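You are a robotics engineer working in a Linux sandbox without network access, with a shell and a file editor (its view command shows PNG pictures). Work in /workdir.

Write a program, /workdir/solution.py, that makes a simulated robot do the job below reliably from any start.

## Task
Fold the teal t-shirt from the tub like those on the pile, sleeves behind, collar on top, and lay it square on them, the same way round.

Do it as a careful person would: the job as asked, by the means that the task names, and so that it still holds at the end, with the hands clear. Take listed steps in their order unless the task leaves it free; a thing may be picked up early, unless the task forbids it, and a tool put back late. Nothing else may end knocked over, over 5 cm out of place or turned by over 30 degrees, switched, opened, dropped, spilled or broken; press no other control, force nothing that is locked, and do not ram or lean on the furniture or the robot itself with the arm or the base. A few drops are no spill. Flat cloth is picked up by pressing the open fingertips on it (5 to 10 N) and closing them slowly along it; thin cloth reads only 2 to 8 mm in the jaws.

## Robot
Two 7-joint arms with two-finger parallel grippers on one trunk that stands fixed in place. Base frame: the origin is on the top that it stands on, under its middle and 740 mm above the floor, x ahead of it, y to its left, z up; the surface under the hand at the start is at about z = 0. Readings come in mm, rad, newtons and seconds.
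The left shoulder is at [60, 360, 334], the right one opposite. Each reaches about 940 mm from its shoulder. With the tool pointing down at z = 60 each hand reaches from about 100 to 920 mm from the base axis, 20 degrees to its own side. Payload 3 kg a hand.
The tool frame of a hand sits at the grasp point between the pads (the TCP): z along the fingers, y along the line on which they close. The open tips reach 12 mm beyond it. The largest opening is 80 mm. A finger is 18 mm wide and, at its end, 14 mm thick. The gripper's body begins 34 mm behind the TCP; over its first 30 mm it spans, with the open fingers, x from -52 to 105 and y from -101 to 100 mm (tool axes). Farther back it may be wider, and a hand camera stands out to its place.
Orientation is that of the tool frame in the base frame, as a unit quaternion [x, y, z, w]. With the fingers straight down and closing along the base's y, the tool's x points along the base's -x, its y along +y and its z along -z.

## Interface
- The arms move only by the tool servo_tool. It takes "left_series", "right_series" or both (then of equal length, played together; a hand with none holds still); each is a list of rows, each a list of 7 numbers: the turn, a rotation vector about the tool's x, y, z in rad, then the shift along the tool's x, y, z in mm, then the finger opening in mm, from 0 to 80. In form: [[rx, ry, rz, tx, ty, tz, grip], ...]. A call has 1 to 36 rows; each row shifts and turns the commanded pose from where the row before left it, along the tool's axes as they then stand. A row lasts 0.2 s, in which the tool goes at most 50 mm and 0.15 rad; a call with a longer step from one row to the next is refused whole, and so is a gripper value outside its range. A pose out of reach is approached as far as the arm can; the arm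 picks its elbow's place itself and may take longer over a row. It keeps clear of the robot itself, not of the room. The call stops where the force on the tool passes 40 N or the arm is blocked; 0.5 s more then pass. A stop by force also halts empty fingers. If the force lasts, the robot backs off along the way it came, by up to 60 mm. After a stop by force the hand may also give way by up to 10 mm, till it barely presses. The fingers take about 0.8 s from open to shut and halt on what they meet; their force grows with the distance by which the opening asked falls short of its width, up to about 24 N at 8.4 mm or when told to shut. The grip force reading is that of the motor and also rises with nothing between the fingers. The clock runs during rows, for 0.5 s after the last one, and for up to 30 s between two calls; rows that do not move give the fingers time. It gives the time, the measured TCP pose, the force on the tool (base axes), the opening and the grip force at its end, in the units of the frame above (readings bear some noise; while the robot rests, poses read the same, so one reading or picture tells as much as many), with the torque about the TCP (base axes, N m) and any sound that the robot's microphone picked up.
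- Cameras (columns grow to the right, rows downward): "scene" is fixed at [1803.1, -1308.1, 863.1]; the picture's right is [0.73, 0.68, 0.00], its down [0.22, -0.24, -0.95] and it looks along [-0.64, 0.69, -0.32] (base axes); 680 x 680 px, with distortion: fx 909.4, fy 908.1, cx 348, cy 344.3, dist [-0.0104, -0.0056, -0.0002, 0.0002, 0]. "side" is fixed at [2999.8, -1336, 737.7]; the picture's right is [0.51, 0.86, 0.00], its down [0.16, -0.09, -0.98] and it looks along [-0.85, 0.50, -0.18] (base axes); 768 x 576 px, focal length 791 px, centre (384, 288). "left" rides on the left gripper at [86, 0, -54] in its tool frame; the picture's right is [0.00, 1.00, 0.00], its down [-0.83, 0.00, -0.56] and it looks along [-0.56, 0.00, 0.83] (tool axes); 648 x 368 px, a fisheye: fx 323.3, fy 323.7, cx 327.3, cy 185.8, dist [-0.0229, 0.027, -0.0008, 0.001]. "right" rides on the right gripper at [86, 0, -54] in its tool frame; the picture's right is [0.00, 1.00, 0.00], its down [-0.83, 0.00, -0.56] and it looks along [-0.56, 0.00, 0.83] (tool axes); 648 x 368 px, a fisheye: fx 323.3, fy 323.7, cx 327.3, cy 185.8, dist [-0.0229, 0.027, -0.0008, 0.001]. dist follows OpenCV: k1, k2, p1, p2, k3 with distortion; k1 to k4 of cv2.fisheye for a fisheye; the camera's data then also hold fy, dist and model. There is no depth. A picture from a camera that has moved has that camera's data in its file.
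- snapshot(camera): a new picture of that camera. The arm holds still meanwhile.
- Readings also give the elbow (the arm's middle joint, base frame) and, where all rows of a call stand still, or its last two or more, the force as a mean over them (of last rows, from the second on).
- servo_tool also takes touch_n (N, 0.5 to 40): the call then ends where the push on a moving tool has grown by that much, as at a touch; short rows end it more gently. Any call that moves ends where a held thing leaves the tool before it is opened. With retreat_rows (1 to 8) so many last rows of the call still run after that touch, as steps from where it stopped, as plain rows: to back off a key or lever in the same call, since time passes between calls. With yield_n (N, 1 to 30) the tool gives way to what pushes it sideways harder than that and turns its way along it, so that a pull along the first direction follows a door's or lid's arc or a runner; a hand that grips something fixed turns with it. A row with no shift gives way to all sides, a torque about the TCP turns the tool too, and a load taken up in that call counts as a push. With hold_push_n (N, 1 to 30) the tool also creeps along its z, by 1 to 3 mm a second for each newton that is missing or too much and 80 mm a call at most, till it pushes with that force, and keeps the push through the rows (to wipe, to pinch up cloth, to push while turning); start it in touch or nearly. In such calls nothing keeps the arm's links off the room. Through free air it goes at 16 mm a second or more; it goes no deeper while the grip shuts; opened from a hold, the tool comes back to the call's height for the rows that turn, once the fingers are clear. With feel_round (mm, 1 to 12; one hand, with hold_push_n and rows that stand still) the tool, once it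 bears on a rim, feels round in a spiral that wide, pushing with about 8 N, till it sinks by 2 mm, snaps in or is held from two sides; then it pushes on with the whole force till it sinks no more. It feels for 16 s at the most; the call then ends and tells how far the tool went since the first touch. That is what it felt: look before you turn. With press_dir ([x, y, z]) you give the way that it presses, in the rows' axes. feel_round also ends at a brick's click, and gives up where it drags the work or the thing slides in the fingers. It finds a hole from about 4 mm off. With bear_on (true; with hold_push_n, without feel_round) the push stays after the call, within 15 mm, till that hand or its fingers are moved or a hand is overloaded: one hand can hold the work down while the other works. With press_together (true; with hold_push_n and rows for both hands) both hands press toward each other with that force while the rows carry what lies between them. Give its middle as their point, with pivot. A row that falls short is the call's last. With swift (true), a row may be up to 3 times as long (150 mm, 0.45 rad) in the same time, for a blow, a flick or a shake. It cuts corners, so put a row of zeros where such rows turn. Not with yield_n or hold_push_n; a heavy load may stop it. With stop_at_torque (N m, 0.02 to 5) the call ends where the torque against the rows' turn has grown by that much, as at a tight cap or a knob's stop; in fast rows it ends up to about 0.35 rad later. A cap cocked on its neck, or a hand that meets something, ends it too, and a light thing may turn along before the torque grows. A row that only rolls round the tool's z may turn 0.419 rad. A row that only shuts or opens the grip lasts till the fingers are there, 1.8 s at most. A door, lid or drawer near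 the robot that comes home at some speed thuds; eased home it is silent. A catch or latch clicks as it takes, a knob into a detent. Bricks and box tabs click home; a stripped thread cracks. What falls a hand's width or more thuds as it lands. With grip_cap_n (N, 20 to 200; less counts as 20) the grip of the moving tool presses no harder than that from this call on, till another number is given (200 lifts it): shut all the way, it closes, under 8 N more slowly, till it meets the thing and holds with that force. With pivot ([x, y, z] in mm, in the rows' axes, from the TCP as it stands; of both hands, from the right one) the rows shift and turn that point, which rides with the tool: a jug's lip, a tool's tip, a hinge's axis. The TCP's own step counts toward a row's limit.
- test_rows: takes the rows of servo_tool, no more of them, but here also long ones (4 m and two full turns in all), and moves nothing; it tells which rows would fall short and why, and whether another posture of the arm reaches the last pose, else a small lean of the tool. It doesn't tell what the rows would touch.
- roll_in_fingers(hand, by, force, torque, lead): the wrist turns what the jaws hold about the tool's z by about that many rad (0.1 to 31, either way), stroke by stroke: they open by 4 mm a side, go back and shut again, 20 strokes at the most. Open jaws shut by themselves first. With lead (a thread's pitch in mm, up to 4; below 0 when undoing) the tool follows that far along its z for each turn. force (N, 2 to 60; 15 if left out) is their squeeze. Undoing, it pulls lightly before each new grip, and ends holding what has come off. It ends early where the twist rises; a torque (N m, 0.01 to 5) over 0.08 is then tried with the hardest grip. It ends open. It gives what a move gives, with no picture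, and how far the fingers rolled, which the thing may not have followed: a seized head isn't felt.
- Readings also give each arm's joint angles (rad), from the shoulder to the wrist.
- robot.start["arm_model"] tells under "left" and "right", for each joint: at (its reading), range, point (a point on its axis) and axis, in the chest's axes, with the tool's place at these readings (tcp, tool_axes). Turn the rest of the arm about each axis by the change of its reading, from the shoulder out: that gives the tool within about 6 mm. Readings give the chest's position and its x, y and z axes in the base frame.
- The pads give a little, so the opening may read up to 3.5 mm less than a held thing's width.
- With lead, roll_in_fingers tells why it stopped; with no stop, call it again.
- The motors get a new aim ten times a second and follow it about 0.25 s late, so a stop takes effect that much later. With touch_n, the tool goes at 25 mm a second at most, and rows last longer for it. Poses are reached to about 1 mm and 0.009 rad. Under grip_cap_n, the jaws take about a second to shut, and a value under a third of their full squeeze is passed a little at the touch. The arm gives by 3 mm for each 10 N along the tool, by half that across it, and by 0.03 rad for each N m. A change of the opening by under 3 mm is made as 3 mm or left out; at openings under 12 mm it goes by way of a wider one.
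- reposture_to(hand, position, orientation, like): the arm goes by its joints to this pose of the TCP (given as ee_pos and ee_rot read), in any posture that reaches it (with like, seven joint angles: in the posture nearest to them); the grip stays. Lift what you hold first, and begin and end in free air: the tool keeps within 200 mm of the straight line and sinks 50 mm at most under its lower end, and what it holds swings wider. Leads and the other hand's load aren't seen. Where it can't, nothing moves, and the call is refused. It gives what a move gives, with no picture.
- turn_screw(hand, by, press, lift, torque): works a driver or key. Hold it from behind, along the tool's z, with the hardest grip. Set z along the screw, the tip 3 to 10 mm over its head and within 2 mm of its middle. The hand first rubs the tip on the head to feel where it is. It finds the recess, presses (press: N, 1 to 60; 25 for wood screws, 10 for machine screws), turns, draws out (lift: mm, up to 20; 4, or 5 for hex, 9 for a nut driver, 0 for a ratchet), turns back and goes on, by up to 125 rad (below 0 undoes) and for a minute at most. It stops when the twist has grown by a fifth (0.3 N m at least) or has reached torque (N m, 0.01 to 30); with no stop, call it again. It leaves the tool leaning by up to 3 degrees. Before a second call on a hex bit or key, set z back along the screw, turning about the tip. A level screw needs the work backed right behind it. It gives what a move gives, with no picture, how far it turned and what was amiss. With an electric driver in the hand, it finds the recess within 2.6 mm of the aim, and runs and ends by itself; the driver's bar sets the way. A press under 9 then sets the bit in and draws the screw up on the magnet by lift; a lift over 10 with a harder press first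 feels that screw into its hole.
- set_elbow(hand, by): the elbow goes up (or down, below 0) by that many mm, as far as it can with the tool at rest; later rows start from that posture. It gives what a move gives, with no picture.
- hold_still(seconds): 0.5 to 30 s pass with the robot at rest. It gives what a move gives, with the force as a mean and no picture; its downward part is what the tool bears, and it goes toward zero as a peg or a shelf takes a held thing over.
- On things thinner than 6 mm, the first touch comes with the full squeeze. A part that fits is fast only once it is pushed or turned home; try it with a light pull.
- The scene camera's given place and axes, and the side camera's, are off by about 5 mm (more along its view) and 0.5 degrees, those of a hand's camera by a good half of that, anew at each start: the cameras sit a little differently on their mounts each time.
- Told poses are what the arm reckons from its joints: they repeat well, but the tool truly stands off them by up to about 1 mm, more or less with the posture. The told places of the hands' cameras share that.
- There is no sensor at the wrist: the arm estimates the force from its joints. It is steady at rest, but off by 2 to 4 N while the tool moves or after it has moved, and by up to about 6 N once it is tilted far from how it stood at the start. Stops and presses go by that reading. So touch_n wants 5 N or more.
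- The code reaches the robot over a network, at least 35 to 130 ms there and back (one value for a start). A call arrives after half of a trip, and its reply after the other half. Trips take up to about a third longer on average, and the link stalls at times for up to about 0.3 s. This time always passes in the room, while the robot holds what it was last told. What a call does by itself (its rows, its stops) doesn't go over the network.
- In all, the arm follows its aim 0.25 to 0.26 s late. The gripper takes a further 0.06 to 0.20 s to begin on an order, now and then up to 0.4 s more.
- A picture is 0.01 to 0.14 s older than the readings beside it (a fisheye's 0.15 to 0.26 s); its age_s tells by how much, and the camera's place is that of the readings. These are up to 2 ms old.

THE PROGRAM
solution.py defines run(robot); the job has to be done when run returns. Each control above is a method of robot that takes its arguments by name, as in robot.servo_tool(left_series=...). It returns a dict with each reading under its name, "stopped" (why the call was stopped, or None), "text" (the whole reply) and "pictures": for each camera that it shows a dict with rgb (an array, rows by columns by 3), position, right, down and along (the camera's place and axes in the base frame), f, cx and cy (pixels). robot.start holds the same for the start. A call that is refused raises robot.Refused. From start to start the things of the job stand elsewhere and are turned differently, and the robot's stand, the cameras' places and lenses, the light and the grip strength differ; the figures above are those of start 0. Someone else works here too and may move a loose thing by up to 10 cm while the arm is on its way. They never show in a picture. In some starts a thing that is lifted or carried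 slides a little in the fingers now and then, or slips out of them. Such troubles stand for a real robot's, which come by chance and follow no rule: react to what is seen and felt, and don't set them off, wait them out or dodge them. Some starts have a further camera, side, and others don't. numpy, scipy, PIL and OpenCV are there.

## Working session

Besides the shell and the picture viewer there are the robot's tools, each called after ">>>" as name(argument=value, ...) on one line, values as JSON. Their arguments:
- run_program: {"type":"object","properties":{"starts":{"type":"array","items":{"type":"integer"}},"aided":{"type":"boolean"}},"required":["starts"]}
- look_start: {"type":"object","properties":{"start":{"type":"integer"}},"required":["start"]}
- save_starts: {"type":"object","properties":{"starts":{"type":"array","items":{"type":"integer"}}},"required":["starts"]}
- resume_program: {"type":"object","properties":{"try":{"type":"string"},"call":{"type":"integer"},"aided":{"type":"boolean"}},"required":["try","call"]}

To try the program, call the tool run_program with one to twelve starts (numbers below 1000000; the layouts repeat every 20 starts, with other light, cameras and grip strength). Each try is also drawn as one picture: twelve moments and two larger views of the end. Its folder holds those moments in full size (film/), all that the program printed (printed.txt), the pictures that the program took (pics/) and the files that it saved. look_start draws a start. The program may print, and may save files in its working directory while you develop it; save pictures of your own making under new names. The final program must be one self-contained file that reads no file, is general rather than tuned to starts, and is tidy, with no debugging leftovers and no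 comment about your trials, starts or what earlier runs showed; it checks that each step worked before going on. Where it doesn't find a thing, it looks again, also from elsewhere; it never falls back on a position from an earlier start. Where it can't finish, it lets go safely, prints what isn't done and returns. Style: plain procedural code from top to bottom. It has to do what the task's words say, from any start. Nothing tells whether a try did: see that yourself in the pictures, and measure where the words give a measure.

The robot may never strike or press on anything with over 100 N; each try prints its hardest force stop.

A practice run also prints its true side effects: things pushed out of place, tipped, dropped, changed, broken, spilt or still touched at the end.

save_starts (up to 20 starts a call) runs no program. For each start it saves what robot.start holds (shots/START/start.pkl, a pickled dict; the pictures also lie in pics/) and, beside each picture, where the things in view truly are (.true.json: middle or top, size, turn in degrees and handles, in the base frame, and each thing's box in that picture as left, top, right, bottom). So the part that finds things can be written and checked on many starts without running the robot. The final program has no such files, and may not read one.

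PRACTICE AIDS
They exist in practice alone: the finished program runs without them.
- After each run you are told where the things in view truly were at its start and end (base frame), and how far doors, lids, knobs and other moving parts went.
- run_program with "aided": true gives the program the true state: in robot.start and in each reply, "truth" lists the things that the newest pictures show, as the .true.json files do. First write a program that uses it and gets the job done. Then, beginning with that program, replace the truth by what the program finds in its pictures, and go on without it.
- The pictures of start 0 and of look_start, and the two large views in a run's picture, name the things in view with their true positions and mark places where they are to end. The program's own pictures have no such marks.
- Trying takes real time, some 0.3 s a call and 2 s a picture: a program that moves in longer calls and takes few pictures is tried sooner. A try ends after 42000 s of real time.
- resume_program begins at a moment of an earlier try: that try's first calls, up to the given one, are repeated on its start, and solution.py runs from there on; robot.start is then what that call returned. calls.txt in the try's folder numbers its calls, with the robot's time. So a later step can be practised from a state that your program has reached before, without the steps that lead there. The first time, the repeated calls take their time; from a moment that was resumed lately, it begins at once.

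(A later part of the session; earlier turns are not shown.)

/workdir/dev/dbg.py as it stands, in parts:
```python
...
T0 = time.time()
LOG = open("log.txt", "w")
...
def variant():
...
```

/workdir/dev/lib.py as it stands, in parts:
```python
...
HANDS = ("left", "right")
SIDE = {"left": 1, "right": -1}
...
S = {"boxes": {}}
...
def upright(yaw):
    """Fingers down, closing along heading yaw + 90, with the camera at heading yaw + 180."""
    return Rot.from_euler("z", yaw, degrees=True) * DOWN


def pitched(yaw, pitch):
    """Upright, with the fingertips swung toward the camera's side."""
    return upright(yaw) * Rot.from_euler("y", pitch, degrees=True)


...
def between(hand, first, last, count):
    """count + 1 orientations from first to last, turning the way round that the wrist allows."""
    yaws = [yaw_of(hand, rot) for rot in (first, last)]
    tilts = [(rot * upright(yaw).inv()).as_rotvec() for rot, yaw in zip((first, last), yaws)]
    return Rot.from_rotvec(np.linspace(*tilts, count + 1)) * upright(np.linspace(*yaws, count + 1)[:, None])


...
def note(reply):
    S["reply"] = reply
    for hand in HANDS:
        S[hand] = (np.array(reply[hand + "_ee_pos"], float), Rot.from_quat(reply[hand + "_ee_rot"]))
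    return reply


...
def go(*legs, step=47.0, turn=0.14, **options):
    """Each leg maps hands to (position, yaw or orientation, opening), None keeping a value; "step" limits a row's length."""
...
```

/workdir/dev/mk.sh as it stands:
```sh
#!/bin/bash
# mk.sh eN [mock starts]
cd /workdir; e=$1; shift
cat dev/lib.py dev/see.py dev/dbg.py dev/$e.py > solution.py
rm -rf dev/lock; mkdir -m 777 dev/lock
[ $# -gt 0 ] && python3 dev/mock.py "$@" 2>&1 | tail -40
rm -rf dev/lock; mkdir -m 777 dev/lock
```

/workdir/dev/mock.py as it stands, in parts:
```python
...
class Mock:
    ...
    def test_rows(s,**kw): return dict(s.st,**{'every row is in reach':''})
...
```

```bash
cd /workdir && ls runs/013_start100 runs/013_start100/*/ | head -40; sed -n 8,13p runs/013_start100/calls.txt | cut -c1-400; grep -h "^#\(8\|10\) " runs/013_start{100,82,83,86,87,91,93,81,85,92,94,97}/log.txt | cut -c1-150
```

```text
runs/013_start100:
calls.txt
film
film.png
log.txt
pics
printed.txt
solution.py

runs/013_start100/film/:
00_0s.png
01_5s.png
02_5s.png
03_15s.png
04_15s.png
05_22s.png
06_22s.png
07_29s.png
08_29s.png
09_35s.png
10_35s.png
11_35s.png

runs/013_start100/pics/:
000_left.json
000_left.png
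000_right.json
000_right.png
000_scene.json
000_scene.png
000_side.json
000_side.png
003_right.json
003_right.png
005_right.json
005_right.png
012_left.json
012_left.png
8 25.8 s servo_tool
9 25.9 s snapshot
10 28.7 s servo_tool
11 31.0 s servo_tool
12 35.1 s servo_tool
#8 t=25.8 r=1125 move 12 {}   | l 441,166,514 F0,0,0 w80.0 f0 q3=-0.0 | r 690,43,76 F0,0,0 w3.1 f22 q3=-0.4
#10 t=28.7 r=1403 move 16 {} SHORT  | l 456,140,345 F1,0,0 w40.0 f0 q3=0.1 | r 690,43,76 F0,0,0 w3.1 f21 q3=-0.4
#8 t=22.6 r=935 move 12 {}   | l 343,265,514 F-1,0,-1 w79.9 f0 q3=-0.1 | r 610,142,74 F0,0,0 w3.2 f19 q3=-0.1
#10 t=24.6 r=1111 move 14 {} SHORT  | l 376,229,282 F-1,1,1 w40.0 f0 q3=0.0 | r 610,142,74 F0,0,0 w3.2 f19 q3=-0.1
#8 t=23.3 r=729 move 12 {}   | l 353,-40,514 F1,-1,-1 w80.0 f0 q3=0.2 | r 615,-165,75 F0,3,0 w2.8 f26 q3=-0.3
#10 t=25.6 r=876 move 14 {} SHORT  | l 352,-42,509 F1,-1,0 w40.0 f0 q3=0.2 | r 615,-165,75 F0,3,0 w2.8 f26 q3=-0.3
#8 t=25.1 r=837 move 12 {}   | l 456,10,514 F0,-1,0 w80.1 f0 q3=0.1 | r 691,-110,75 F1,0,-1 w3.4 f20 q3=0.1
#10 t=27.6 r=1002 move 14 {} SHORT  | l 466,-8,376 F0,0,0 w40.0 f0 q3=0.1 | r 690,-110,75 F1,0,-1 w3.4 f20 q3=0.1
#8 t=22.3 r=762 move 12 {}   | l 352,136,516 F0,0,0 w80.0 f0 q3=-0.1 | r 615,15,75 F0,-2,0 w3.5 f17 q3=-0.2
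#10 t=24.3 r=905 move 13 {} SHORT  | l 376,114,341 F0,0,0 w40.0 f0 q3=-0.1 | r 615,15,75 F0,-3,0 w3.5 f18 q3=-0.2
#8 t=23.0 r=694 move 12 {}   | l 337,29,516 F0,0,-2 w79.9 f0 q3=0.2 | r 602,-92,76 F1,-1,-2 w3.0 f19 q3=-0.2
#10 t=24.5 r=773 move 13 {} SHORT  | l 352,12,406 F0,0,0 w40.0 f0 q3=0.2 | r 602,-92,76 F0,-1,-2 w3.0 f19 q3=-0.2
#8 t=22.1 r=620 move 12 {}   | l 350,155,514 F1,2,1 w80.0 f0 q3=0.1 | r 611,35,77 F0,-1,0 w2.6 f23 q3=-0.1
#10 t=24.1 r=729 move 13 {} SHORT  | l 377,127,311 F2,0,2 w40.0 f0 q3=0.1 | r 611,35,77 F0,0,0 w2.6 f23 q3=-0.1
#8 t=21.4 r=778 move 12 {}   | l 415,166,515 F-1,0,0 w80.0 f0 q3=-0.1 | r 675,46,77 F0,-1,0 w3.5 f19 q3=0.0
#10 t=26.4 r=1172 move 21 {}   | l 478,126,19 F-1,0,2 w40.0 f0 q3=0.0 | r 675,46,77 F0,-1,0 w3.5 f20 q3=0.0
#8 t=23.7 r=952 move 3 {}   | l 379,479,420 F0,0,-1 w79.9 f0 q3=-0.5 | r 555,235,131 F-1,0,0 w40.0 f0 q3=0.2
#10 t=26.8 r=979 snap | l 379,479,420 F0,0,-1 w79.9 f0 q3=-0.5 | r 357,100,615 F0,2,1 w79.9 f0 q3=0.4
#8 t=21.5 r=526 move 9 {}   | l 649,82,77 F0,-1,1 w2.3 f24 q3=0.1 | r 429,-249,400 F0,0,-3 w80.0 f0 q3=0.0
#10 t=24.2 r=702 move 1 {}   | l 651,69,28 F-1,0,1 w44.0 f0 q3=0.0 | r 429,-249,400 F0,0,-2 w80.0 f0 q3=0.0
#8 t=22.2 r=754 move 12 {}   | l 323,194,515 F0,0,0 w80.0 f0 q3=0.0 | r 587,72,76 F0,0,0 w2.7 f18 q3=0.3
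#10 t=26.2 r=1026 move 16 {}   | l 353,138,19 F0,1,4 w40.2 f0 q3=0.1 | r 587,72,76 F1,0,0 w2.7 f18 q3=0.3
#8 t=20.8 r=527 move 5 {}   | l 637,186,77 F0,0,0 w2.1 f23 q3=-0.7 | r 430,-250,400 F-1,0,0 w80.0 f0 q3=-0.0
#10 t=23.3 r=673 move 1 {}   | l 638,170,27 F0,0,0 w43.9 f0 q3=-0.6 | r 430,-249,399 F-1,0,0 w80.0 f0 q3=-0.0
```

View /workdir/runs/013_start93/film.png

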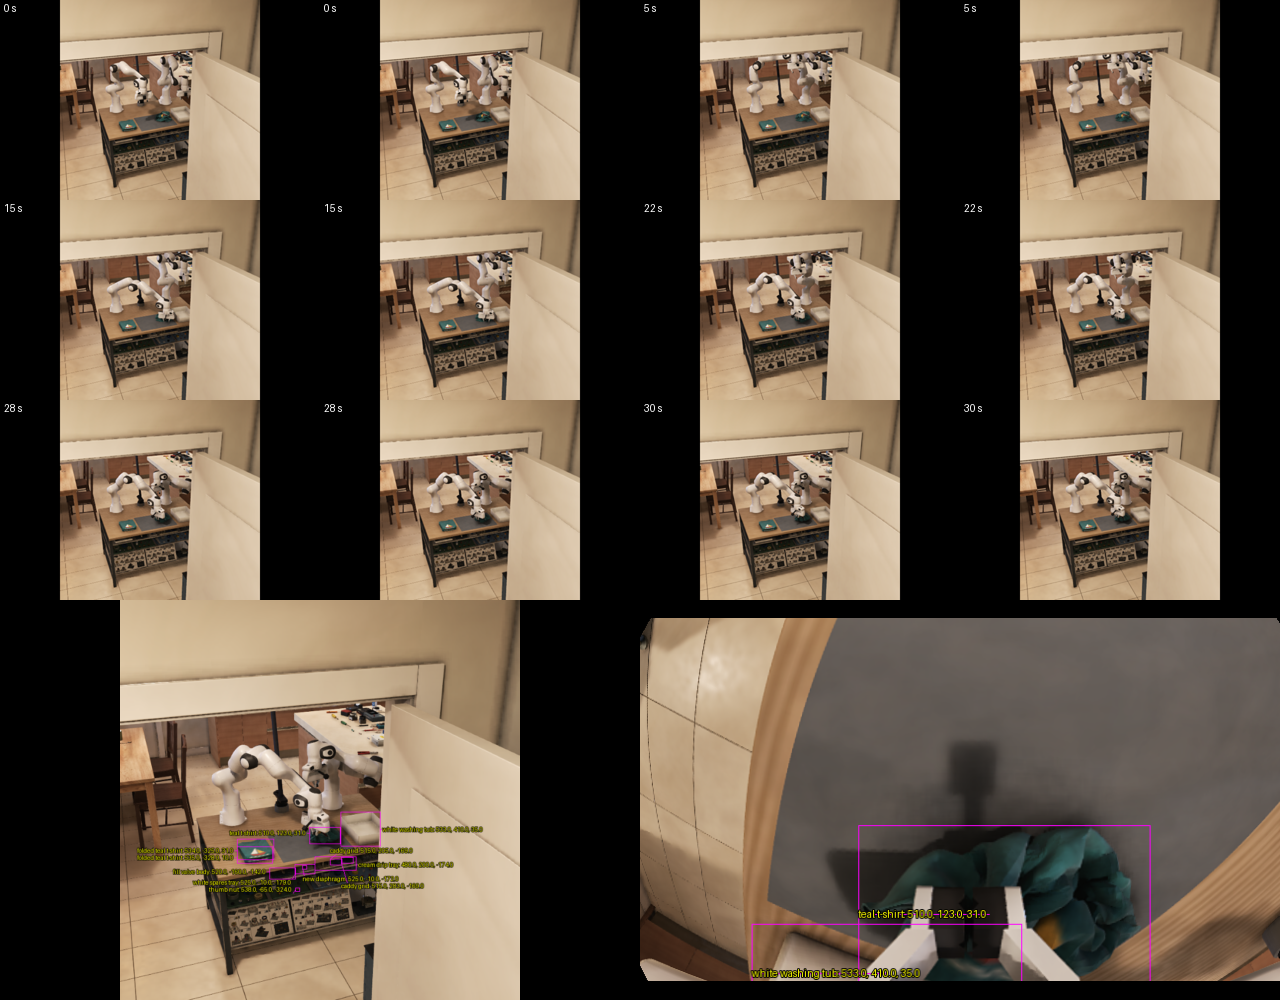

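```bash
cd /workdir && for s in 81 85 92 94 97; do echo "== $s"; cat runs/013_start$s/printed.txt | head -1; grep -v "^#.*move [0-9]* {[^}]*}   |\|snap\|truth" runs/013_start$s/log.txt | cut -c1-170 | sed 's/ r=[0-9]*//; s/ q3=[-0-9.]*//g' | grep -v "pinch [0-9] "; done; cat dev/show.py dev/tools.py
```

```text
== 81
VARIANT 1 82 84 53 fast 44 180 False
    pile [534.0, -330.0] -0.0 [213.0, 177.0]
    top 34.5 edge 702.0 tub [380.0, 314.0] [700.0, 594.0]
    far [683.3, 131.7] 21
    near [450.7, 107.7] [456.9, 117.1]
    place 0 [400.0, 10.0] 0
#13 t=34.5 move 16 {'touch_n': 5}  row 6 (left hand): the force on the tool changed by as much | l 598,189,387 F0,-1,0 w6.1 f18 | r 601,-169,390 F-1,0,0 w3.
    half 179
    place 1 [670.0, 20.0] 0
#22 t=60.7 move 13 {'touch_n': 5}  row 11 (left hand): the force on the tool changed by as muc | l 519,168,449 F0,-3,0 w3.4 f20 | r 519,-129,448 F0,2,0 w3.5
    half 149
    fit 0.897 neck [276.0, 20.0] hem [696.0, 27.6] len 420 misfit 2.6 print 7080.0
    pile [535.1, -327.8] 1.2 [213.5, 178.6]
    widths [180.0, 180.0, 180.0, 178.0, 180.0, 180.0, 182.0, 186.0, 186.0] off -15 -7
    short 0 7
#45 t=136.9 move 23 {} SHORT  | l 417,-276,260 F0,0,-1 w6.6 f18 | r 434,-384,243 F-1,1,0 w6.6 f18
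== 85
VARIANT 10 62 80 53 fast 44 180 True
    pile [433.1, -224.9] 1.2 [217.4, 180.3]
    top 39.9 edge 606.0 tub [274.0, 402.0] [598.0, 622.0]
    far [579.1, 236.9] 24
    far [584.6, 285.4] 32
    near [344.7, 223.7] [336.9, 223.1]
    place 23 [290.0, 160.0] -25
#19 t=57.3 move 16 {'touch_n': 5}  row 13 (left hand): the force on the tool changed by as muc | l 561,264,389 F-2,-1,-1 w4.8 f20 | r 383,-113,389 F0,2,0 w
    half 209
    place 5 [520.0, 60.0] 0
#28 t=84.6 move 12 {'touch_n': 5}  row 10 (right hand): the force on the tool changed by as mu | l 369,210,448 F1,-2,0 w3.7 f22 | r 370,-90,448 F0,3,0 w3.3 
    half 151
    fit 0.84 neck [126.0, 64.0] hem [548.0, 57.7] len 422 misfit 1.8 print 7292.0
    pile [434.0, -225.0] -0.0 [217.0, 179.0]
    widths [170.0, 172.0, 172.0, 172.0, 172.0, 172.0, 174.0, 174.0, 172.0] off 9 -7
    short 0 0
#51 t=158.1 move 23 {} SHORT  | l 475,-172,114 F0,2,1 w6.3 f22 | r 484,-277,107 F-2,-1,0 w5.2 f22
== 92
VARIANT 3 70 80 53 fast 44 180 True
    pile [541.1, -221.8] 1.2 [213.5, 178.5]
    top 31.9 edge 710.0 tub [398.0, 400.0] [708.0, 688.0]
    far [590.0, 310.4] 80
    far [671.8, 57.0] 24
    near [423.2, 144.4] [399.0, 148.0]
    place 1 [410.0, 120.0] -5
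#21 t=54.6 move 16 {'touch_n': 5}  row 16 (left hand): the force on the tool changed by as muc | l 629,330,387 F-1,-3,0 w2.5 f24 | r 589,-125,388 F0,1,-3 w
    half 229
    place 1 [670.0, 130.0] 0
#30 t=82.9 move 13 {'touch_n': 5}  row 13 (left hand): the force on the tool changed by as muc | l 520,291,449 F0,-2,0 w3.7 f20 | r 520,-33,449 F0,1,-1 w2.0
    half 163
    fit 0.93 neck [275.7, 157.6] hem [706.8, 146.1] len 431 misfit 2.3 print 7304.0
    pile [540.4, -219.9] 1.5 [215.5, 178.5]
    widths [176.0, 174.0, 176.0, 176.0, 176.0, 174.0, 174.0, 172.0, 174.0] off 1 -1
    short 0 0
#53 t=160.5 move 25 {} SHORT  | l 545,-167,147 F0,0,2 w7.2 f19 | r 566,-272,128 F-1,1,-1 w7.2 f19
== 94
VARIANT 6 74 77 53 fast 64 180 True
    pile [484.0, -281.0] -0.0 [217.0, 179.0]
    top 30.9 edge 658.0 tub [334.0, 354.0] [656.0, 636.0]
    far [572.8, 236.8] 26
    near [360.3, 134.3] [353.0, 140.0]
    place 5 [360.0, 60.0] -5
    half 234
    place 1 [620.0, 70.0] 0
#22 t=63.1 move 13 {'touch_n': 5}  row 13 (left hand): the force on the tool changed by as muc | l 470,231,449 F0,-3,-1 w3.5 f18 | r 470,-93,450 F0,1,0 w2.0
    half 162
    fit 0.841 neck [213.6, 95.0] hem [643.3, 56.6] len 431 misfit 2.2 print 6932.0
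    pile [487.1, -275.1] 1.2 [217.5, 180.5]
    widths [173.0, 182.0, 191.0, 195.0, 198.0, 198.0, 195.0, 191.0, 186.0] off 7 8
    short 0 0
#45 t=137.3 move 24 {} SHORT  | l 359,-193,276 F0,-12,0 w6.2 f19 | r 356,-329,277 F2,12,0 w6.2 f27
== 97
VARIANT 11 74 77 60 fast 44 0 True
    pile [484.0, -178.0] -0.0 [217.0, 181.0]
    top 46.0 edge 656.0 tub [336.0, 438.0] [654.0, 726.0]
    far [633.3, 325.7] 125
    far [650.3, 151.7] 19
    near [409.6, 247.2] [421.5, 266.5]
    place 5 [620.0, 160.0] 0
#21 t=51.5 move 16 {'touch_n': 5}  row 3 (left hand): the force on the tool changed by as much | l 419,318,389 F-1,-7,1 w3.1 f23 | r 418,0,391 F0,7,0 w5.0 
    half 159
    place 5 [630.0, 160.0] 0
#30 t=76.8 move 13 {'touch_n': 5}  row 3 (left hand): the force on the tool changed by as much | l 481,273,450 F-1,-4,0 w4.0 f19 | r 480,49,449 F0,3,0 w5.5
    half 112
    fit 0.179 neck [301.8, 206.8] hem [683.7, 74.2] len 404 misfit 5.4 print 6284.0
    place 5 [630.0, 160.0] 0
#38 t=98.2 move 13 {'touch_n': 5}  row 4 (left hand): the force on the tool changed by as much | l 481,276,448 F0,-2,0 w4.4 f18 | r 479,43,446 F0,3,-1 w5.9
    half 117
    fit 0.475 neck [291.5, 163.6] hem [688.5, 118.8] len 400 misfit 5.5 print 6028.0
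    pile [484.0, -178.0] -0.0 [217.0, 181.0]
    widths [185.0, 180.0, 175.0, 172.0, 168.0, 171.0, 173.0, 178.0, 183.0] off -12 3
    short 0 0
"""show.py RUN res cols first last [starts...]: maps of the looks first..last (python slice), one row per start -> /tmp/m.png"""
import sys; sys.path.insert(0,'/workdir/dev')
from tools import *
run=sys.argv[1]; res=float(sys.argv[2]); cols=int(sys.argv[3]); a,b=int(sys.argv[4]),int(sys.argv[5]); only=sys.argv[6:]
W=int(os.environ.get('W',270)); X0=int(os.environ.get('X0',310)); X1=int(os.environ.get('X1',215))
ds=glob.glob(f'/workdir/runs/{run}_*')
if only: ds=[d for s in only for d in ds if d.endswith('start'+s)]
def var(d):
    t=open(d+'/printed.txt').readline().strip(); return t[8:] if t.startswith('VARIANT') else '0'
if not only: ds.sort(key=lambda d:(int(var(d).split()[0]),int(d.split('start')[-1])))
ims=[];lab=[]
for d in ds:
    fs=looks(d,int(os.environ.get('Z',600))); p0=load(fs[0]) if fs else None
    fs=fs[a:b or None]
    for k in range((b-a) if a>=0 else -a+b):
        if k<len(fs):
            x,y,_=p0['position']
            ims.append(ortho(load(fs[k]),x-X0,x+X1,y-W,y+W,z=4,res=res)); lab.append('s'+d.split('start')[-1]+' '+os.path.basename(fs[k])[:3]+' '+(var(d) if k==0 else ''))
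        else: ims.append(np.zeros((10,10,3),np.uint8)); lab.append('')
grid(ims,cols,'/tmp/m.png',lab)
import json,glob,sys,os
import numpy as np, cv2
from PIL import Image
sys.path.insert(0,'/workdir/dev')
from lib import *
def load(f):
    p=json.load(open(f[:-4]+'.json'))
    p['rgb']=np.array(Image.open(f).convert('RGB'))
    return p
def ortho(pic,x0=0,x1=800,y0=-500,y1=500,z=0.0,res=1.0):
    X,Y=np.meshgrid(np.arange(x0,x1,res),np.arange(y0,y1,res),indexing='ij')
    uv=project(pic,np.stack([X,Y,np.full_like(X,z,dtype=float)],-1))
    return cv2.remap(pic['rgb'],uv[...,0],uv[...,1],cv2.INTER_LINEAR)
def grid(ims,cols,out='/tmp/m.png',labels=None):
    h=max(i.shape[0] for i in ims);w=max(i.shape[1] for i in ims)
    W=np.zeros((h*((len(ims)+cols-1)//cols),w*cols,3),np.uint8)
    for k,i in enumerate(ims):
        i=np.ascontiguousarray(i)
        if labels: cv2.putText(i,str(labels[k]),(3,12),0,0.42,(255,255,0),1,cv2.LINE_AA)
        W[(k//cols)*h:(k//cols)*h+i.shape[0],(k%cols)*w:(k%cols)*w+i.shape[1]]=i
    Image.fromarray(W).save(out)
def outline(im,m,col=(255,0,255)):
    im=im.copy(); im[m&~ndimage.binary_erosion(m)]=col; return im
def looks(d,zmin=450):
    out=[]
    for f in sorted(glob.glob(d+'/pics/*.png')):
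        if f.endswith(('left.png','right.png')) and '/000_' not in f and json.load(open(f[:-4]+'.json'))['position'][2]>zmin: out.append(f)
    return out
```

```bash
cd /workdir && grep -h "^#4[3-9]\|^#5" runs/013_start{81,94}/log.txt | cut -c1-170 | sed 's/ r=[0-9]*//' ; grep -h "^#5[0-3]" runs/013_start{85,92}/log.txt | cut -c1-170 | sed 's/ r=[0-9]*//'; grep -n "SHORT" runs/01[012]*/log.txt runs/009*/log.txt | cut -c1-190 | head -20; Z=400 W=190 X0=230 X1=200 python3 dev/show.py 013 1.6 5 -5 0 81 85 92 94 97
```

```text
#5 t=13.6 move 18 {}   | l 380,480,419 F0,0,0 w80.0 f0 q3=-0.4 | r 667,134,20 F0,0,0 w40.0 f0 q3=-0.0
#43 t=126.7 move 20 {}   | l 486,65,18 F0,0,3 w43.0 f0 q3=0.4 | r 489,-39,18 F0,-1,0 w42.6 f0 q3=-0.0
#44 t=130.5 move 5 {'hold_push_n': 7, 'grip_cap_n': 20}   | l 486,65,17 F-1,0,5 w6.6 f19 q3=0.4 | r 490,-39,17 F0,0,6 w7.0 f20 q3=-0.0
#45 t=136.9 move 23 {} SHORT  | l 417,-276,260 F0,0,-1 w6.6 f18 q3=0.9 | r 434,-384,243 F-1,1,0 w6.6 f18 q3=2.0
#46 t=138.8 move 1 {}   | l 417,-276,260 F0,1,0 w32.5 f0 q3=0.9 | r 434,-384,243 F0,0,0 w31.7 f0 q3=2.0
#47 t=140.1 move 3 {}   | l 427,-275,370 F-1,0,-1 w32.5 f0 q3=1.0 | r 445,-384,353 F0,0,0 w31.7 f0 q3=2.2
#48 t=141.7 move 5 {}   | l 495,-88,298 F0,-1,1 w32.5 f0 q3=1.1 | r 496,-368,300 F0,0,0 w31.7 f0 q3=2.0
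#49 t=145.0 move 13 {}   | l 380,478,423 F0,0,-1 w79.8 f0 q3=0.2 | r 498,-327,375 F-2,0,0 w80.0 f0 q3=2.2
#50 t=145.0 snap | l 380,478,423 F0,0,-1 w79.8 f0 q3=0.2 | r 498,-327,375 F-2,0,0 w80.0 f0 q3=2.2
#51 t=148.2 move 13 {}   | l 380,479,423 F0,0,0 w79.8 f0 q3=0.2 | r 535,-496,222 F0,-1,0 w80.0 f0 q3=1.6
#52 t=148.2 snap | l 380,479,423 F0,0,0 w79.8 f0 q3=0.2 | r 535,-496,222 F0,-1,0 w80.0 f0 q3=1.6
#5 t=13.7 move 19 {}   | l 380,479,419 F-1,0,0 w80.0 f0 q3=-0.3 | r 549,239,18 F0,1,0 w40.2 f0 q3=0.2
#43 t=128.0 move 21 {}   | l 432,136,18 F0,0,1 w64.0 f0 q3=0.2 | r 420,31,19 F1,0,3 w64.0 f0 q3=0.3
#44 t=132.0 move 5 {'hold_push_n': 7, 'grip_cap_n': 20}   | l 433,136,17 F0,0,7 w5.9 f28 q3=0.1 | r 420,31,19 F1,0,6 w7.0 f18 q3=0.3
#45 t=137.3 move 24 {} SHORT  | l 359,-193,276 F0,-12,0 w6.2 f19 q3=1.1 | r 356,-329,277 F2,12,0 w6.2 f27 q3=0.1
#46 t=139.4 move 1 {}   | l 357,-195,277 F-1,0,0 w32.4 f0 q3=1.1 | r 355,-328,277 F0,0,0 w32.4 f0 q3=0.0
#47 t=140.8 move 3 {}   | l 371,-190,385 F0,0,0 w32.4 f0 q3=1.1 | r 367,-329,388 F1,0,0 w32.4 f0 q3=0.0
#48 t=142.3 move 5 {}   | l 446,-34,299 F0,-1,0 w32.4 f0 q3=1.4 | r 447,-315,299 F0,1,0 w32.4 f0 q3=0.1
#49 t=145.7 move 12 {}   | l 380,478,422 F-1,0,0 w80.0 f0 q3=0.1 | r 451,-274,375 F0,0,0 w80.0 f0 q3=-0.1
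#50 t=145.7 snap | l 380,478,422 F-1,0,0 w80.0 f0 q3=0.1 | r 451,-274,375 F0,0,0 w80.0 f0 q3=-0.1
#51 t=148.9 move 13 {}   | l 380,479,422 F0,0,0 w80.0 f0 q3=0.1 | r 487,-443,221 F0,0,-1 w80.0 f0 q3=-0.5
#52 t=148.9 snap | l 380,479,422 F0,0,0 w80.0 f0 q3=0.1 | r 487,-443,221 F0,0,-1 w80.0 f0 q3=-0.5
#50 t=152.1 move 5 {'hold_push_n': 7, 'grip_cap_n': 20}   | l 344,114,17 F-1,3,7 w5.9 f28 q3=1.1 | r 342,10,16 F1,-1,7 w4.8 f33 q3=0.1
#51 t=158.1 move 23 {} SHORT  | l 475,-172,114 F0,2,1 w6.3 f22 q3=0.9 | r 484,-277,107 F-2,-1,0 w5.2 f22 q3=-1.9
#52 t=159.1 move 1 {}   | l 475,-172,114 F0,3,1 w32.2 f0 q3=0.9 | r 485,-277,106 F0,-3,0 w31.8 f0 q3=-1.9
#53 t=160.3 move 3 {}   | l 484,-172,223 F0,4,-1 w32.2 f0 q3=1.1 | r 494,-277,217 F0,-2,1 w31.8 f0 q3=-1.3
#50 t=143.8 snap | l 379,480,419 F-2,-1,1 w79.6 f0 q3=-0.1 | r 464,99,475 F-1,-1,-2 w79.5 f0 q3=0.1
#51 t=149.8 move 20 {}   | l 497,203,18 F0,0,3 w43.6 f0 q3=0.6 | r 495,99,18 F0,-1,0 w43.5 f0 q3=0.0
#52 t=152.6 move 5 {'hold_push_n': 7, 'grip_cap_n': 20}   | l 497,204,18 F-2,0,5 w7.2 f19 q3=0.6 | r 497,100,16 F-1,0,7 w7.3 f20 q3=0.0
#53 t=160.5 move 25 {} SHORT  | l 545,-167,147 F0,0,2 w7.2 f19 q3=1.3 | r 566,-272,128 F-1,1,-1 w7.2 f19 q3=1.2
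runs/012_start58/log.txt:38:#29 t=82.0 r=4837 move 9 {} SHORT  | l 296,140,160 F0,-1,0 w3.8 f17 q3=0.8 | r 591,63,138 F0,0,-1 w5.5 f18 q3=-1.6
runs/012_start58/log.txt:40:#31 t=83.1 r=4897 move 11 {} SHORT  | l 298,151,160 F0,-1,0 w3.8 f17 q3=0.8 | r 591,63,139 F0,0,0 w5.5 f17 q3=-1.6
runs/012_start60/log.txt:78:#60 t=170.8 r=8021 move 14 {} SHORT  | l 477,-198,297 F1,-6,1 w9.0 f21 q3=1.2 | r 462,-332,295 F1,6,-1 w8.7 f24 q3=0.2
runs/012_start60/log.txt:80:#62 t=172.1 r=8088 move 16 {} SHORT  | l 444,-236,272 F1,-8,0 w8.8 f20 q3=1.2 | r 432,-372,265 F0,7,-1 w8.7 f24 q3=0.2
runs/012_start69/log.txt:68:#52 t=143.6 r=7740 move 14 {} SHORT  | l 449,-267,269 F0,0,0 w5.9 f17 q3=0.9 | r 439,-383,261 F0,0,2 w4.4 f20 q3=-0.1
runs/012_start69/log.txt:70:#54 t=145.2 r=7835 move 13 {} SHORT  | l 444,-266,240 F-1,0,0 w5.9 f16 q3=0.9 | r 438,-383,228 F1,1,0 w4.4 f20 q3=-0.4
runs/012_start73/log.txt:66:#50 t=143.3 r=7018 move 16 {} SHORT  | l 466,-265,289 F0,0,0 w2.5 f25 q3=1.0 | r 452,-383,278 F0,2,0 w2.1 f26 q3=0.0
runs/012_start73/log.txt:68:#52 t=144.9 r=7089 move 14 {} SHORT  | l 458,-265,266 F0,-1,0 w2.5 f25 q3=1.0 | r 446,-384,246 F0,0,0 w2.1 f26 q3=-0.2
runs/012_start78/log.txt:58:#46 t=118.4 r=6967 move 14 {} SHORT  | l 457,-252,92 F0,0,0 w5.2 f16 q3=0.3 | r 448,-395,84 F0,0,0 w4.9 f16 q3=0.0
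runs/012_start80/log.txt:24:#18 t=53.8 r=3599 move 17 {} SHORT row 13 (left hand): the arm was blocked (arm near the other | l 579,-119,177 F1,0,0 w44.4 f0 q3=0.7 | r 570,-240,153 F0,0,0 w44
runs/009_start29/log.txt:45:#35 t=91.5 r=2099 move 6 {} SHORT  | l 430,360,299 F-1,1,2 w40.5 f0 q3=-0.4 | r 722,-26,43 F-1,1,0 w3.4 f22 q3=-0.1
```

```bash
cd /workdir && cat > dev/p1.py <<'E'


def rows_to(tracks):
    rows = {}
    for hand, track in tracks.items():
        pos, rot = S[hand]
        rows[hand + "_series"] = []
        for to_pos, to_rot in track:
            turn, shift = (rot.inv() * to_rot).as_rotvec(), rot.inv().apply(np.array(to_pos) - pos)
            rows[hand + "_series"].append([*map(float, turn), *map(float, shift), 40.0])
            pos, rot = np.array(to_pos), to_rot
    return rows


def main(robot):
    S.update(robot=robot, grip=dict(left=80, right=0))
    r = robot.hold_still(seconds=0.5)
    note(r)
    print(r["text"], file=LOG)
    for goal, yaw in (([400, 100, 120], -130), ([400, 100, 120], -90), ([400, 100, 120], -180), ([400, 200, 120], -130), ([400, 300, 120], -90)):
        rots = between("left", S["left"][1], upright(yaw), 12)
        t0 = time.time()
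        r = robot.test_rows(**rows_to({"left": [(p, rots[k]) for k, p in enumerate(np.linspace(S["left"][0], goal, 13)) if k]}))
        print(goal, yaw, round(time.time() - t0, 1), list(r.keys()), "\n", r["text"], file=LOG, flush=True)
    go({"left": ([400, 100, 120], -130)})
    print(S["reply"]["text"], file=LOG, flush=True)
E
dev/mk.sh p1
```

```text
(no output)
```

View /tmp/m.png

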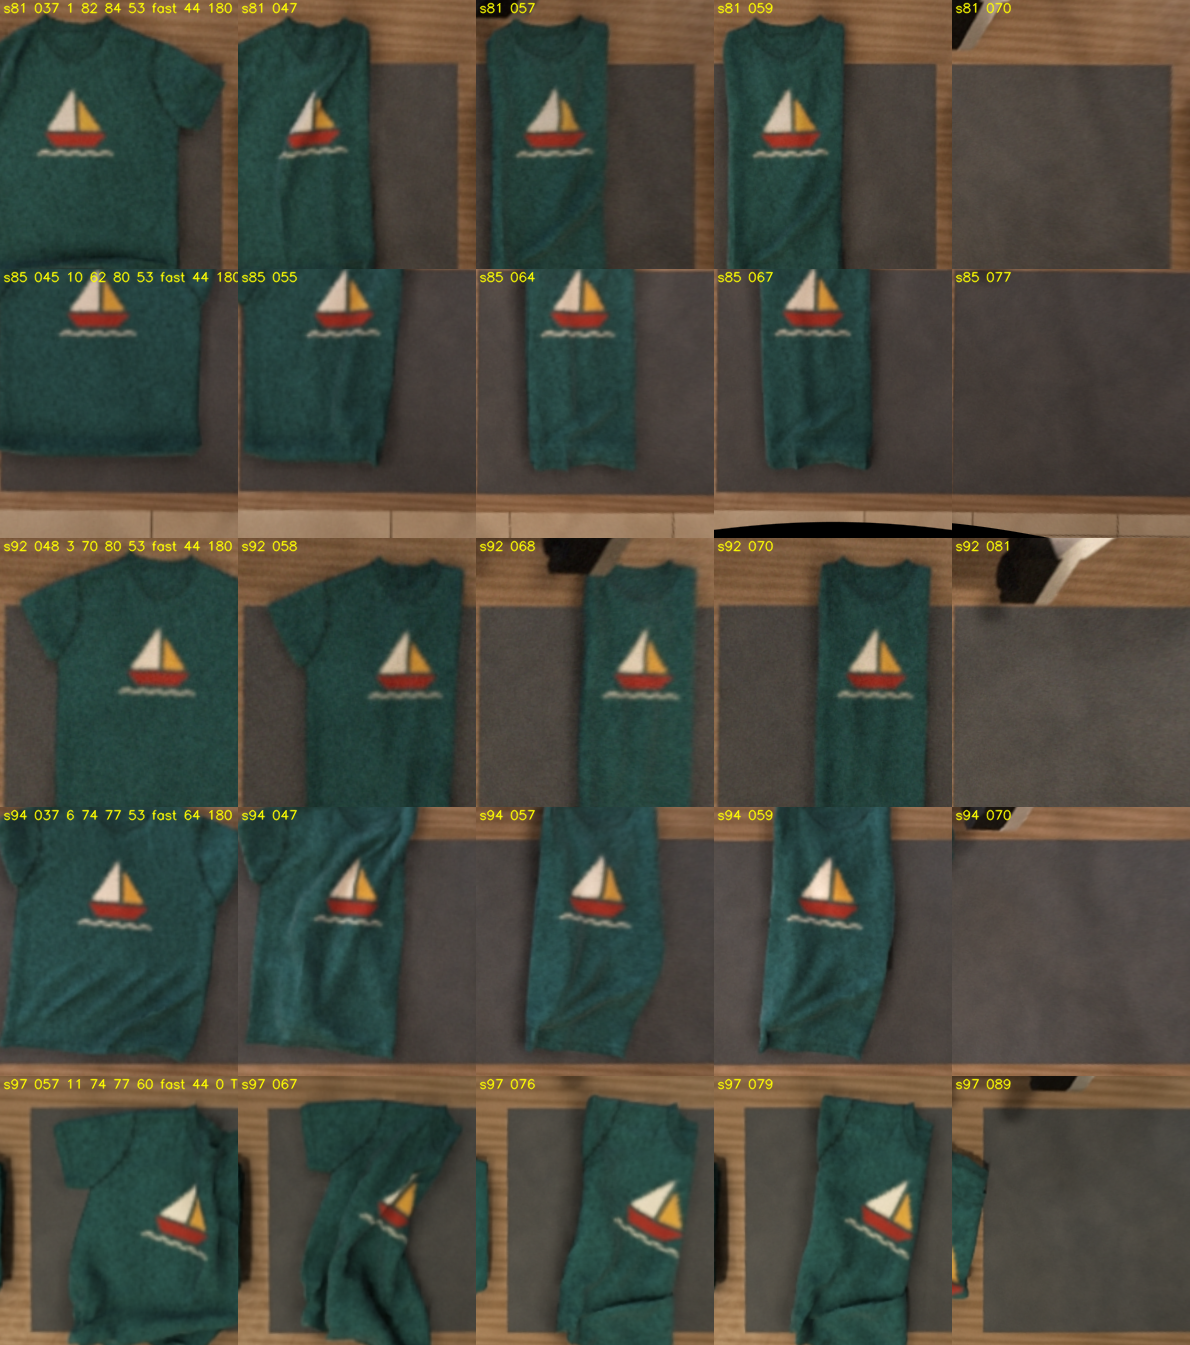

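>>> resume_program(try="013_start93", call=9)

```text
start 93: the program ran to its end; ended at 26 s after 7 calls; force stops 0; side effects: child tee is still touched; picture: runs/014_start93/film.png
truly, at the start (base frame, mm): teal t-shirt middle [493.0, 148.0, 31.0], its own corners (two of the hem, then the upper outer ends) [[489.0, 182.0, 8.0], [477.0, 158.0, 1.0], [397.0, 109.0, 1.0], [597.0, 155.0, 2.0]], the middle of its top edge [502.0, 102.0, 2.0], 21% lying open; white washing tub middle [533.0, 410.0, 35.0], turned 90.0 degrees; folded teal t-shirt middle [534.0, -325.0, 31.0], turned 91.0 degrees; folded teal t-shirt middle [535.0, -328.0, 10.0], turned 89.0 degrees; cutlery caddy middle [530.0, 470.0, -145.0], turned 90.0 degrees
truly, at the end (base frame, mm): teal t-shirt middle [511.0, 125.0, 27.0], its own corners (two of the hem, then the upper outer ends) [[493.0, 181.0, 6.0], [478.0, 158.0, 1.0], [397.0, 109.0, 1.0], [607.0, 42.0, 71.0]], the middle of its top edge [501.0, 101.0, 2.0], 25% lying open; new diaphragm middle [525.0, -10.0, -172.0], turned 90.0 degrees; white spares tray middle [525.0, -10.0, -179.0], turned 90.0 degrees; caddy grid middle [515.0, 205.0, -169.0], turned 90.0 degrees; fill valve body middle [520.0, -160.0, -142.0], turned 90.0 degrees; cream drip tray middle [480.0, 200.0, -174.0], turned 90.0 degrees; caddy grid middle [515.0, 283.0, -169.0], turned 90.0 degrees; folded teal t-shirt middle [534.0, -325.0, 31.0], turned 91.0 degrees; folded teal t-shirt middle [535.0, -328.0, 10.0], turned 89.0 degrees; white washing tub middle [533.0, 410.0, 35.0], turned 90.0 degrees; thumb nut middle [538.0, -65.0, -324.0], turned 90.0 degrees; arm bearing middle [538.0, 150.0, -328.0], turned 90.0 degrees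; rubber buffer middle [470.0, -32.0, -321.0], turned 90.0 degrees; thumb nut middle [538.0, -125.0, -324.0], turned 90.0 degrees; fine filter middle [445.0, 165.0, -306.0], turned 90.0 degrees; rubber buffer middle [470.0, -90.0, -321.0], turned 90.0 degrees
```

```bash
cd /workdir; cut -c1-900 runs/014_start93/log.txt; grep -h "blocked" runs/012_start80/log.txt | cut -c1-300
```

```text
time_s: 23.4
left_ee_pos: [350.0, 155.7, 514.3]
left_ee_rot: [0.978, 0.001, 0.208, -0.002]
left_contact_force: [1.4, 2.8, 1.1]
left_mean force: [1.4, 2.84, 1.13]
left_torque: [-0.25, 0.16, -0.14]
left_grip_width: 80.0
left_finger_force: 0.1
left_joint angles: [0.653, -0.841, 0.066, 2.44, -0.234, 1.229, -2.391]
left_elbow: [-87.0, 465.1, 606.2]
right_ee_pos: [611.5, 35.2, 76.8]
right_ee_rot: [0.865, -0.501, 0.002, -0.001]
right_contact_force: [0.3, -1.2, 0.1]
right_mean force: [0.34, -1.27, 0.17]
right_torque: [0.11, 0.05, 0.15]
right_grip_width: 2.6
right_finger_force: 22.8
right_joint angles: [0.691, 0.731, -0.077, 1.682, 0.073, 0.728, -1.513]
right_elbow: [274.2, -192.0, 515.0]
chest position: [-0.0, 0.0, 334.0]
chest axes: [[1.0, 0.0, 0.0], [0.0, 1.0, 0.0], [0.0, 0.0, 1.0]]
[400, 100, 120] -130 7.7 ['stopped', 'text', 'left hand would fall short', 'pictures'] 
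 left hand would fall short: row 7, 8, 9, 10, 11, 12 (row 7: the arm would meet the other arm; short by 28.0 mm and 0.07 rad; no clear posture reaches the last pose from here; it does with the tool turned by [0.401, -0.332, 0.0] rad about the base axes)
[400, 100, 120] -90 6.4 ['stopped', 'text', 'left hand would fall short', 'pictures'] 
 left hand would fall short: row 7, 8, 9, 10, 11, 12 (row 7: the arm would meet the other arm; short by 25.0 mm and 0.105 rad; no clear posture reaches the last pose from here; it does with the tool turned by [-0.192, -0.192, 0.0] rad about the base axes)
[400, 100, 120] -180 7.0 ['stopped', 'text', 'left hand would fall short', 'pictures'] 
 left hand would fall short: row 9, 10, 11, 12 (row 9: the arm would meet the other arm; short by 14.0 mm and 0.017 rad; another posture of the arm reaches the last pose)
[400, 200, 120] -130 5.2 ['stopped', 'text', 'every row is in reach', 'pictures'] 
 every row is in reach
[400, 300, 120] -90 5.3 ['stopped', 'text', 'every row is in reach', 'pictures'] 
 every row is in reach
#1 t=25.7 r=452 move 9 {} SHORT  | l 376,127,311 F0,0,2 w80.0 f0 q3=0.1 | r 611,35,76 F0,-1,0 w2.6 f23 q3=-0.1
time_s: 25.7
left_ee_pos: [376.7, 127.1, 311.5]
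left_ee_rot: [0.97, 0.219, 0.1, 0.023]
left_contact_force: [-0.2, -0.6, 2.2]
left_torque: [-0.04, 0.09, 0.17]
left_grip_width: 80.0
left_finger_force: 0.1
left_joint angles: [0.564, -0.541, 0.11, 2.704, -0.094, 0.817, -1.974]
left_elbow: [-23.0, 402.0, 647.0]
left hand out of reach, approached as far as the arm can: row 5 (row 5: the arm would meet the other arm; short by 17.0 mm and 0.035 rad)
right_ee_pos: [611.6, 35.1, 76.8]
right_ee_rot: [0.865, -0.501, 0.002, -0.001]
right_contact_force: [0.5, -1.4, 0.0]
right_torque: [0.12, 0.08, 0.18]
right_grip_width: 2.6
right_finger_force: 23.0
right_joint angles: [0.689, 0.73, -0.077, 1.682, 0.073, 0.728, -1.513]
right_elbow: [274.2, -192.0, 515.0]
left joints allow a turn about the tool's z of: [2.443, -4.887]
chest position: [-0.0, 0.0, 334.0]
chest axes: [[1.0, 0.0, 0.0], [0.0, 1.0, 0.0], [0.0, 0.0, 1.0]]
#18 t=53.8 r=3599 move 17 {} SHORT row 13 (left hand): the arm was blocked (arm near the other | l 579,-119,177 F1,0,0 w44.4 f0 q3=0.7 | r 570,-240,153 F0,0,0 w44.0 f0 q3=0.8
```

View /tmp/m.png

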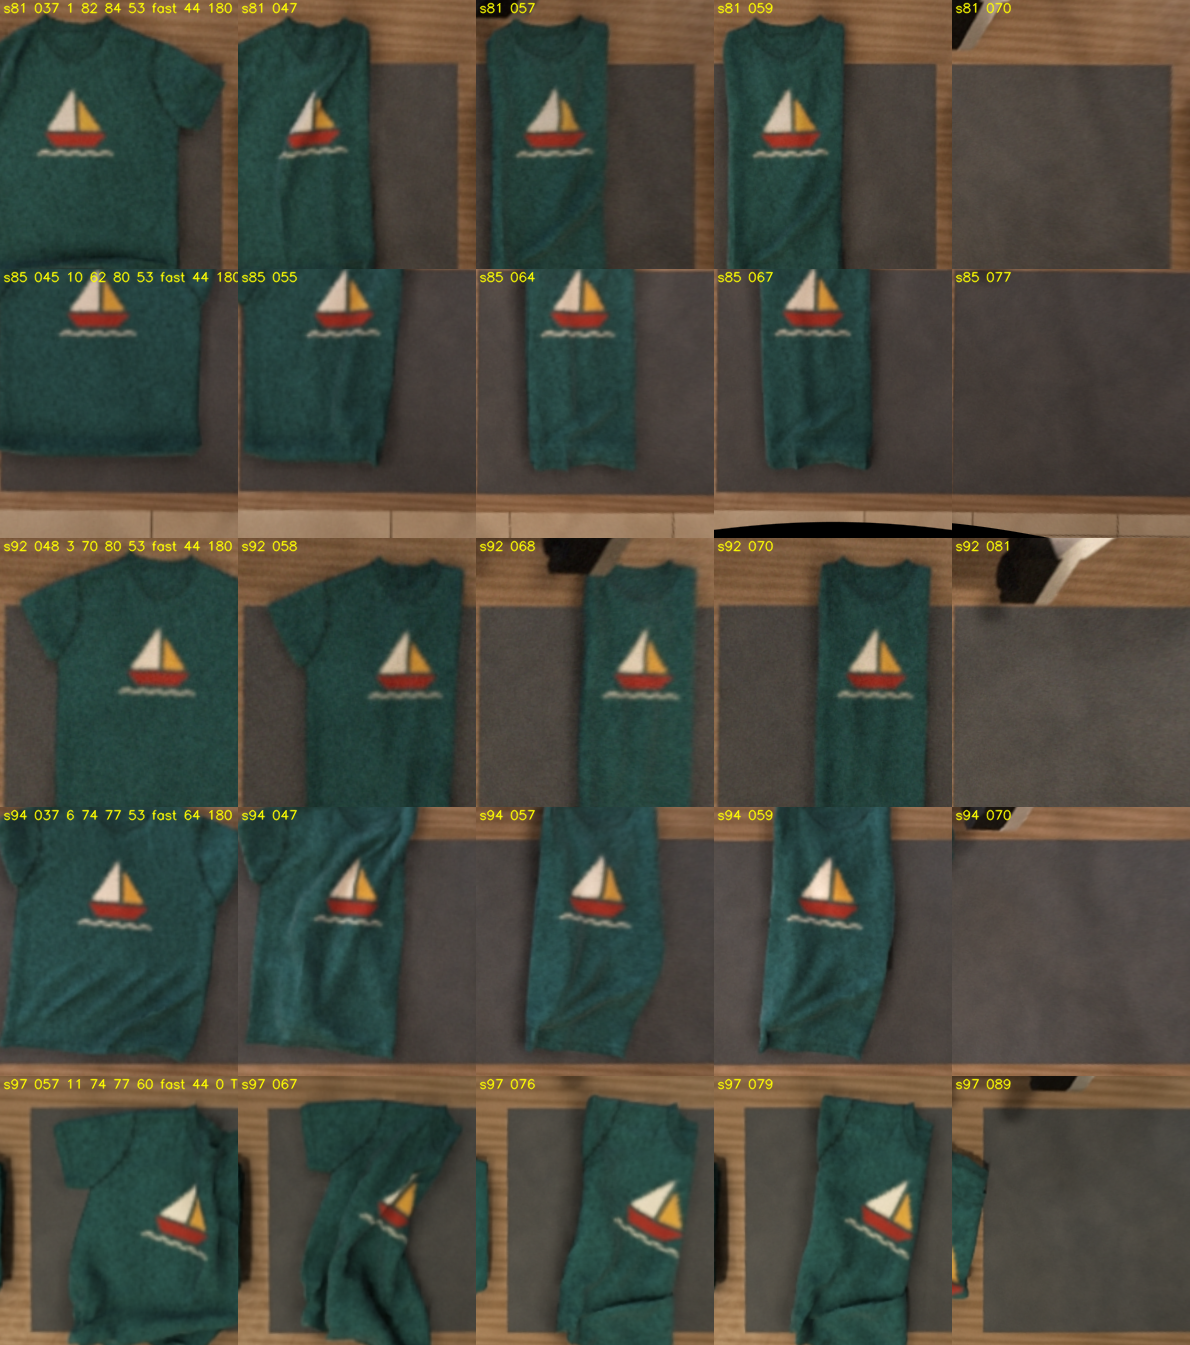

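```bash
cd /workdir && sed -i 's/z=52,res=1.0); cv2/z=52,res=1.0)[:320,:300].copy(); cv2/' dev/fin.py && python3 dev/fin.py 013 85 92 97 81
```

```text
(no output)
```

View /tmp/m.png

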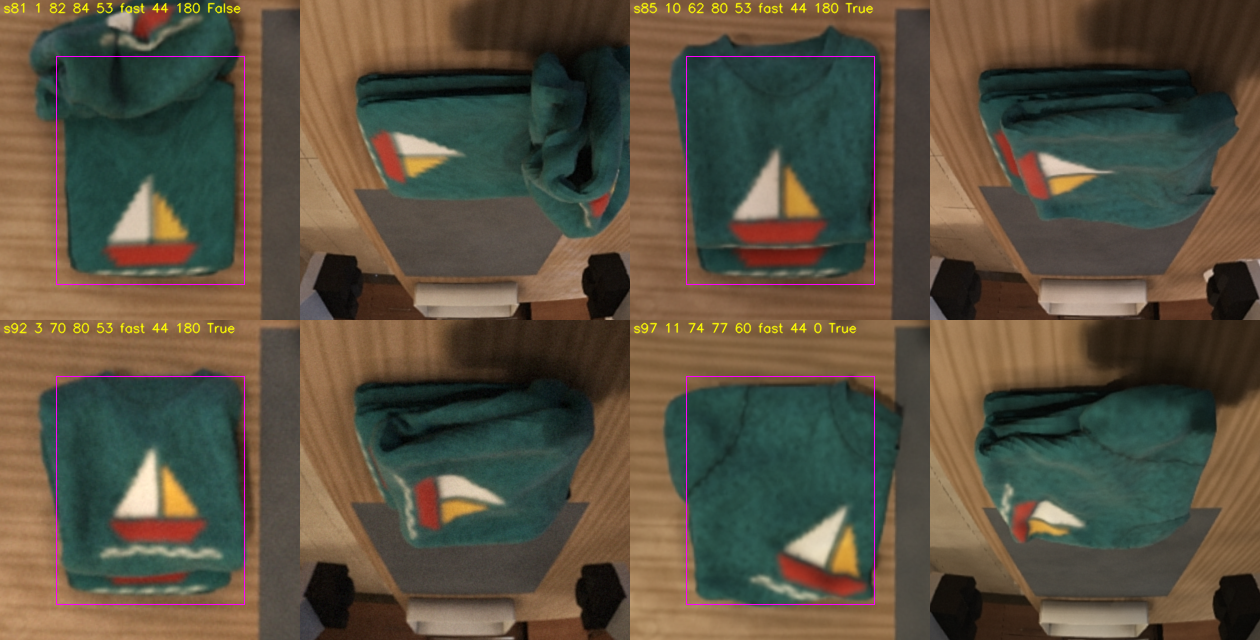

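```bash
cd /workdir && cat > dev/p2.py <<'E'


def rows_to(tracks):
    rows = {}
    for hand, track in tracks.items():
        pos, rot = S[hand]
        rows[hand + "_series"] = []
        for to_pos, to_rot in track:
            turn, shift = (rot.inv() * to_rot).as_rotvec(), rot.inv().apply(np.array(to_pos) - pos)
            rows[hand + "_series"].append([*map(float, turn), *map(float, shift), 40.0])
            pos, rot = np.array(to_pos), to_rot
    return rows


def main(robot):
    import json
    S.update(robot=robot, grip=dict(left=80, right=80))
    note(robot.start)
    v = variant()
    rng = np.random.default_rng(v)
    go({"left": ([480, 200, 330], -90), "right": ([480, -300, 330], 90)})
    while time.time() - T0 < 420:
        U = rng.uniform
        fam = rng.choice([0, 0, 1, 2])
        ks = np.arange(14)
        if fam == 0:
            c = np.array([U(330, 640), U(-400, 150), U(20, 280)])
            pl, pr = rng.choice([0, -12, -24], 2)
            d = np.linalg.norm(c[:2] - [60, 300])
            pl = min(pl, -12 * (d > 700) - 12 * (d > 760))
            cfg = [dict(left=[*(c + [0, h, 0]), -90, pl, 0], right=[*(c - [0, h, 0]), 90, pr, 0]) for h in 110 - 6 * ks]
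        elif fam == 1:
            r = np.array([U(560, 690), U(-160, 140), 80])
            z, yaw, pr, dx = rng.choice([15, 120, 300]), rng.choice([-90, -130, -180]), rng.choice([0, -20, -35]), U(150, 260)
            cfg = [dict(left=[r[0] - dx, r[1] + dy, z, yaw, 0, 0], right=[*r, 90, pr, 0]) for dy in 200 - 18 * ks]
        else:
            far, y, z, first = U(520, 690), U(-120, 200), U(15, 200), rng.choice(HANDS)
            other = HANDS[first == "left"]
            phi = 0 if first == "left" else 180
            cfg = [{first: [far, y, z, phi - 90 - 90 * SIDE[first], 0, 0], other: [far - d, y, z, phi - 90 - 90 * SIDE[other], 0, 0]} for d in np.linspace(min(380, far - 250), 130, 14)]
        tracks = {h: [((S[h][0] + cfg[0][h][:3]) / 2 + [0, 60 * SIDE[h], 0], between(h, S[h][1], pitched(*cfg[0][h][3:5]), 2)[1])] + [(c[h][:3], pitched(*c[h][3:5])) for c in cfg] for h in HANDS}
        r = robot.test_rows(**rows_to(tracks))
        print(json.dumps(dict(fam=int(fam), cfg=[{h: [round(float(x), 1) for x in c[h]] for h in HANDS} for c in cfg], text=r["text"])), file=LOG, flush=True)
E
dev/mk.sh p2
```

```text
(no output)
```

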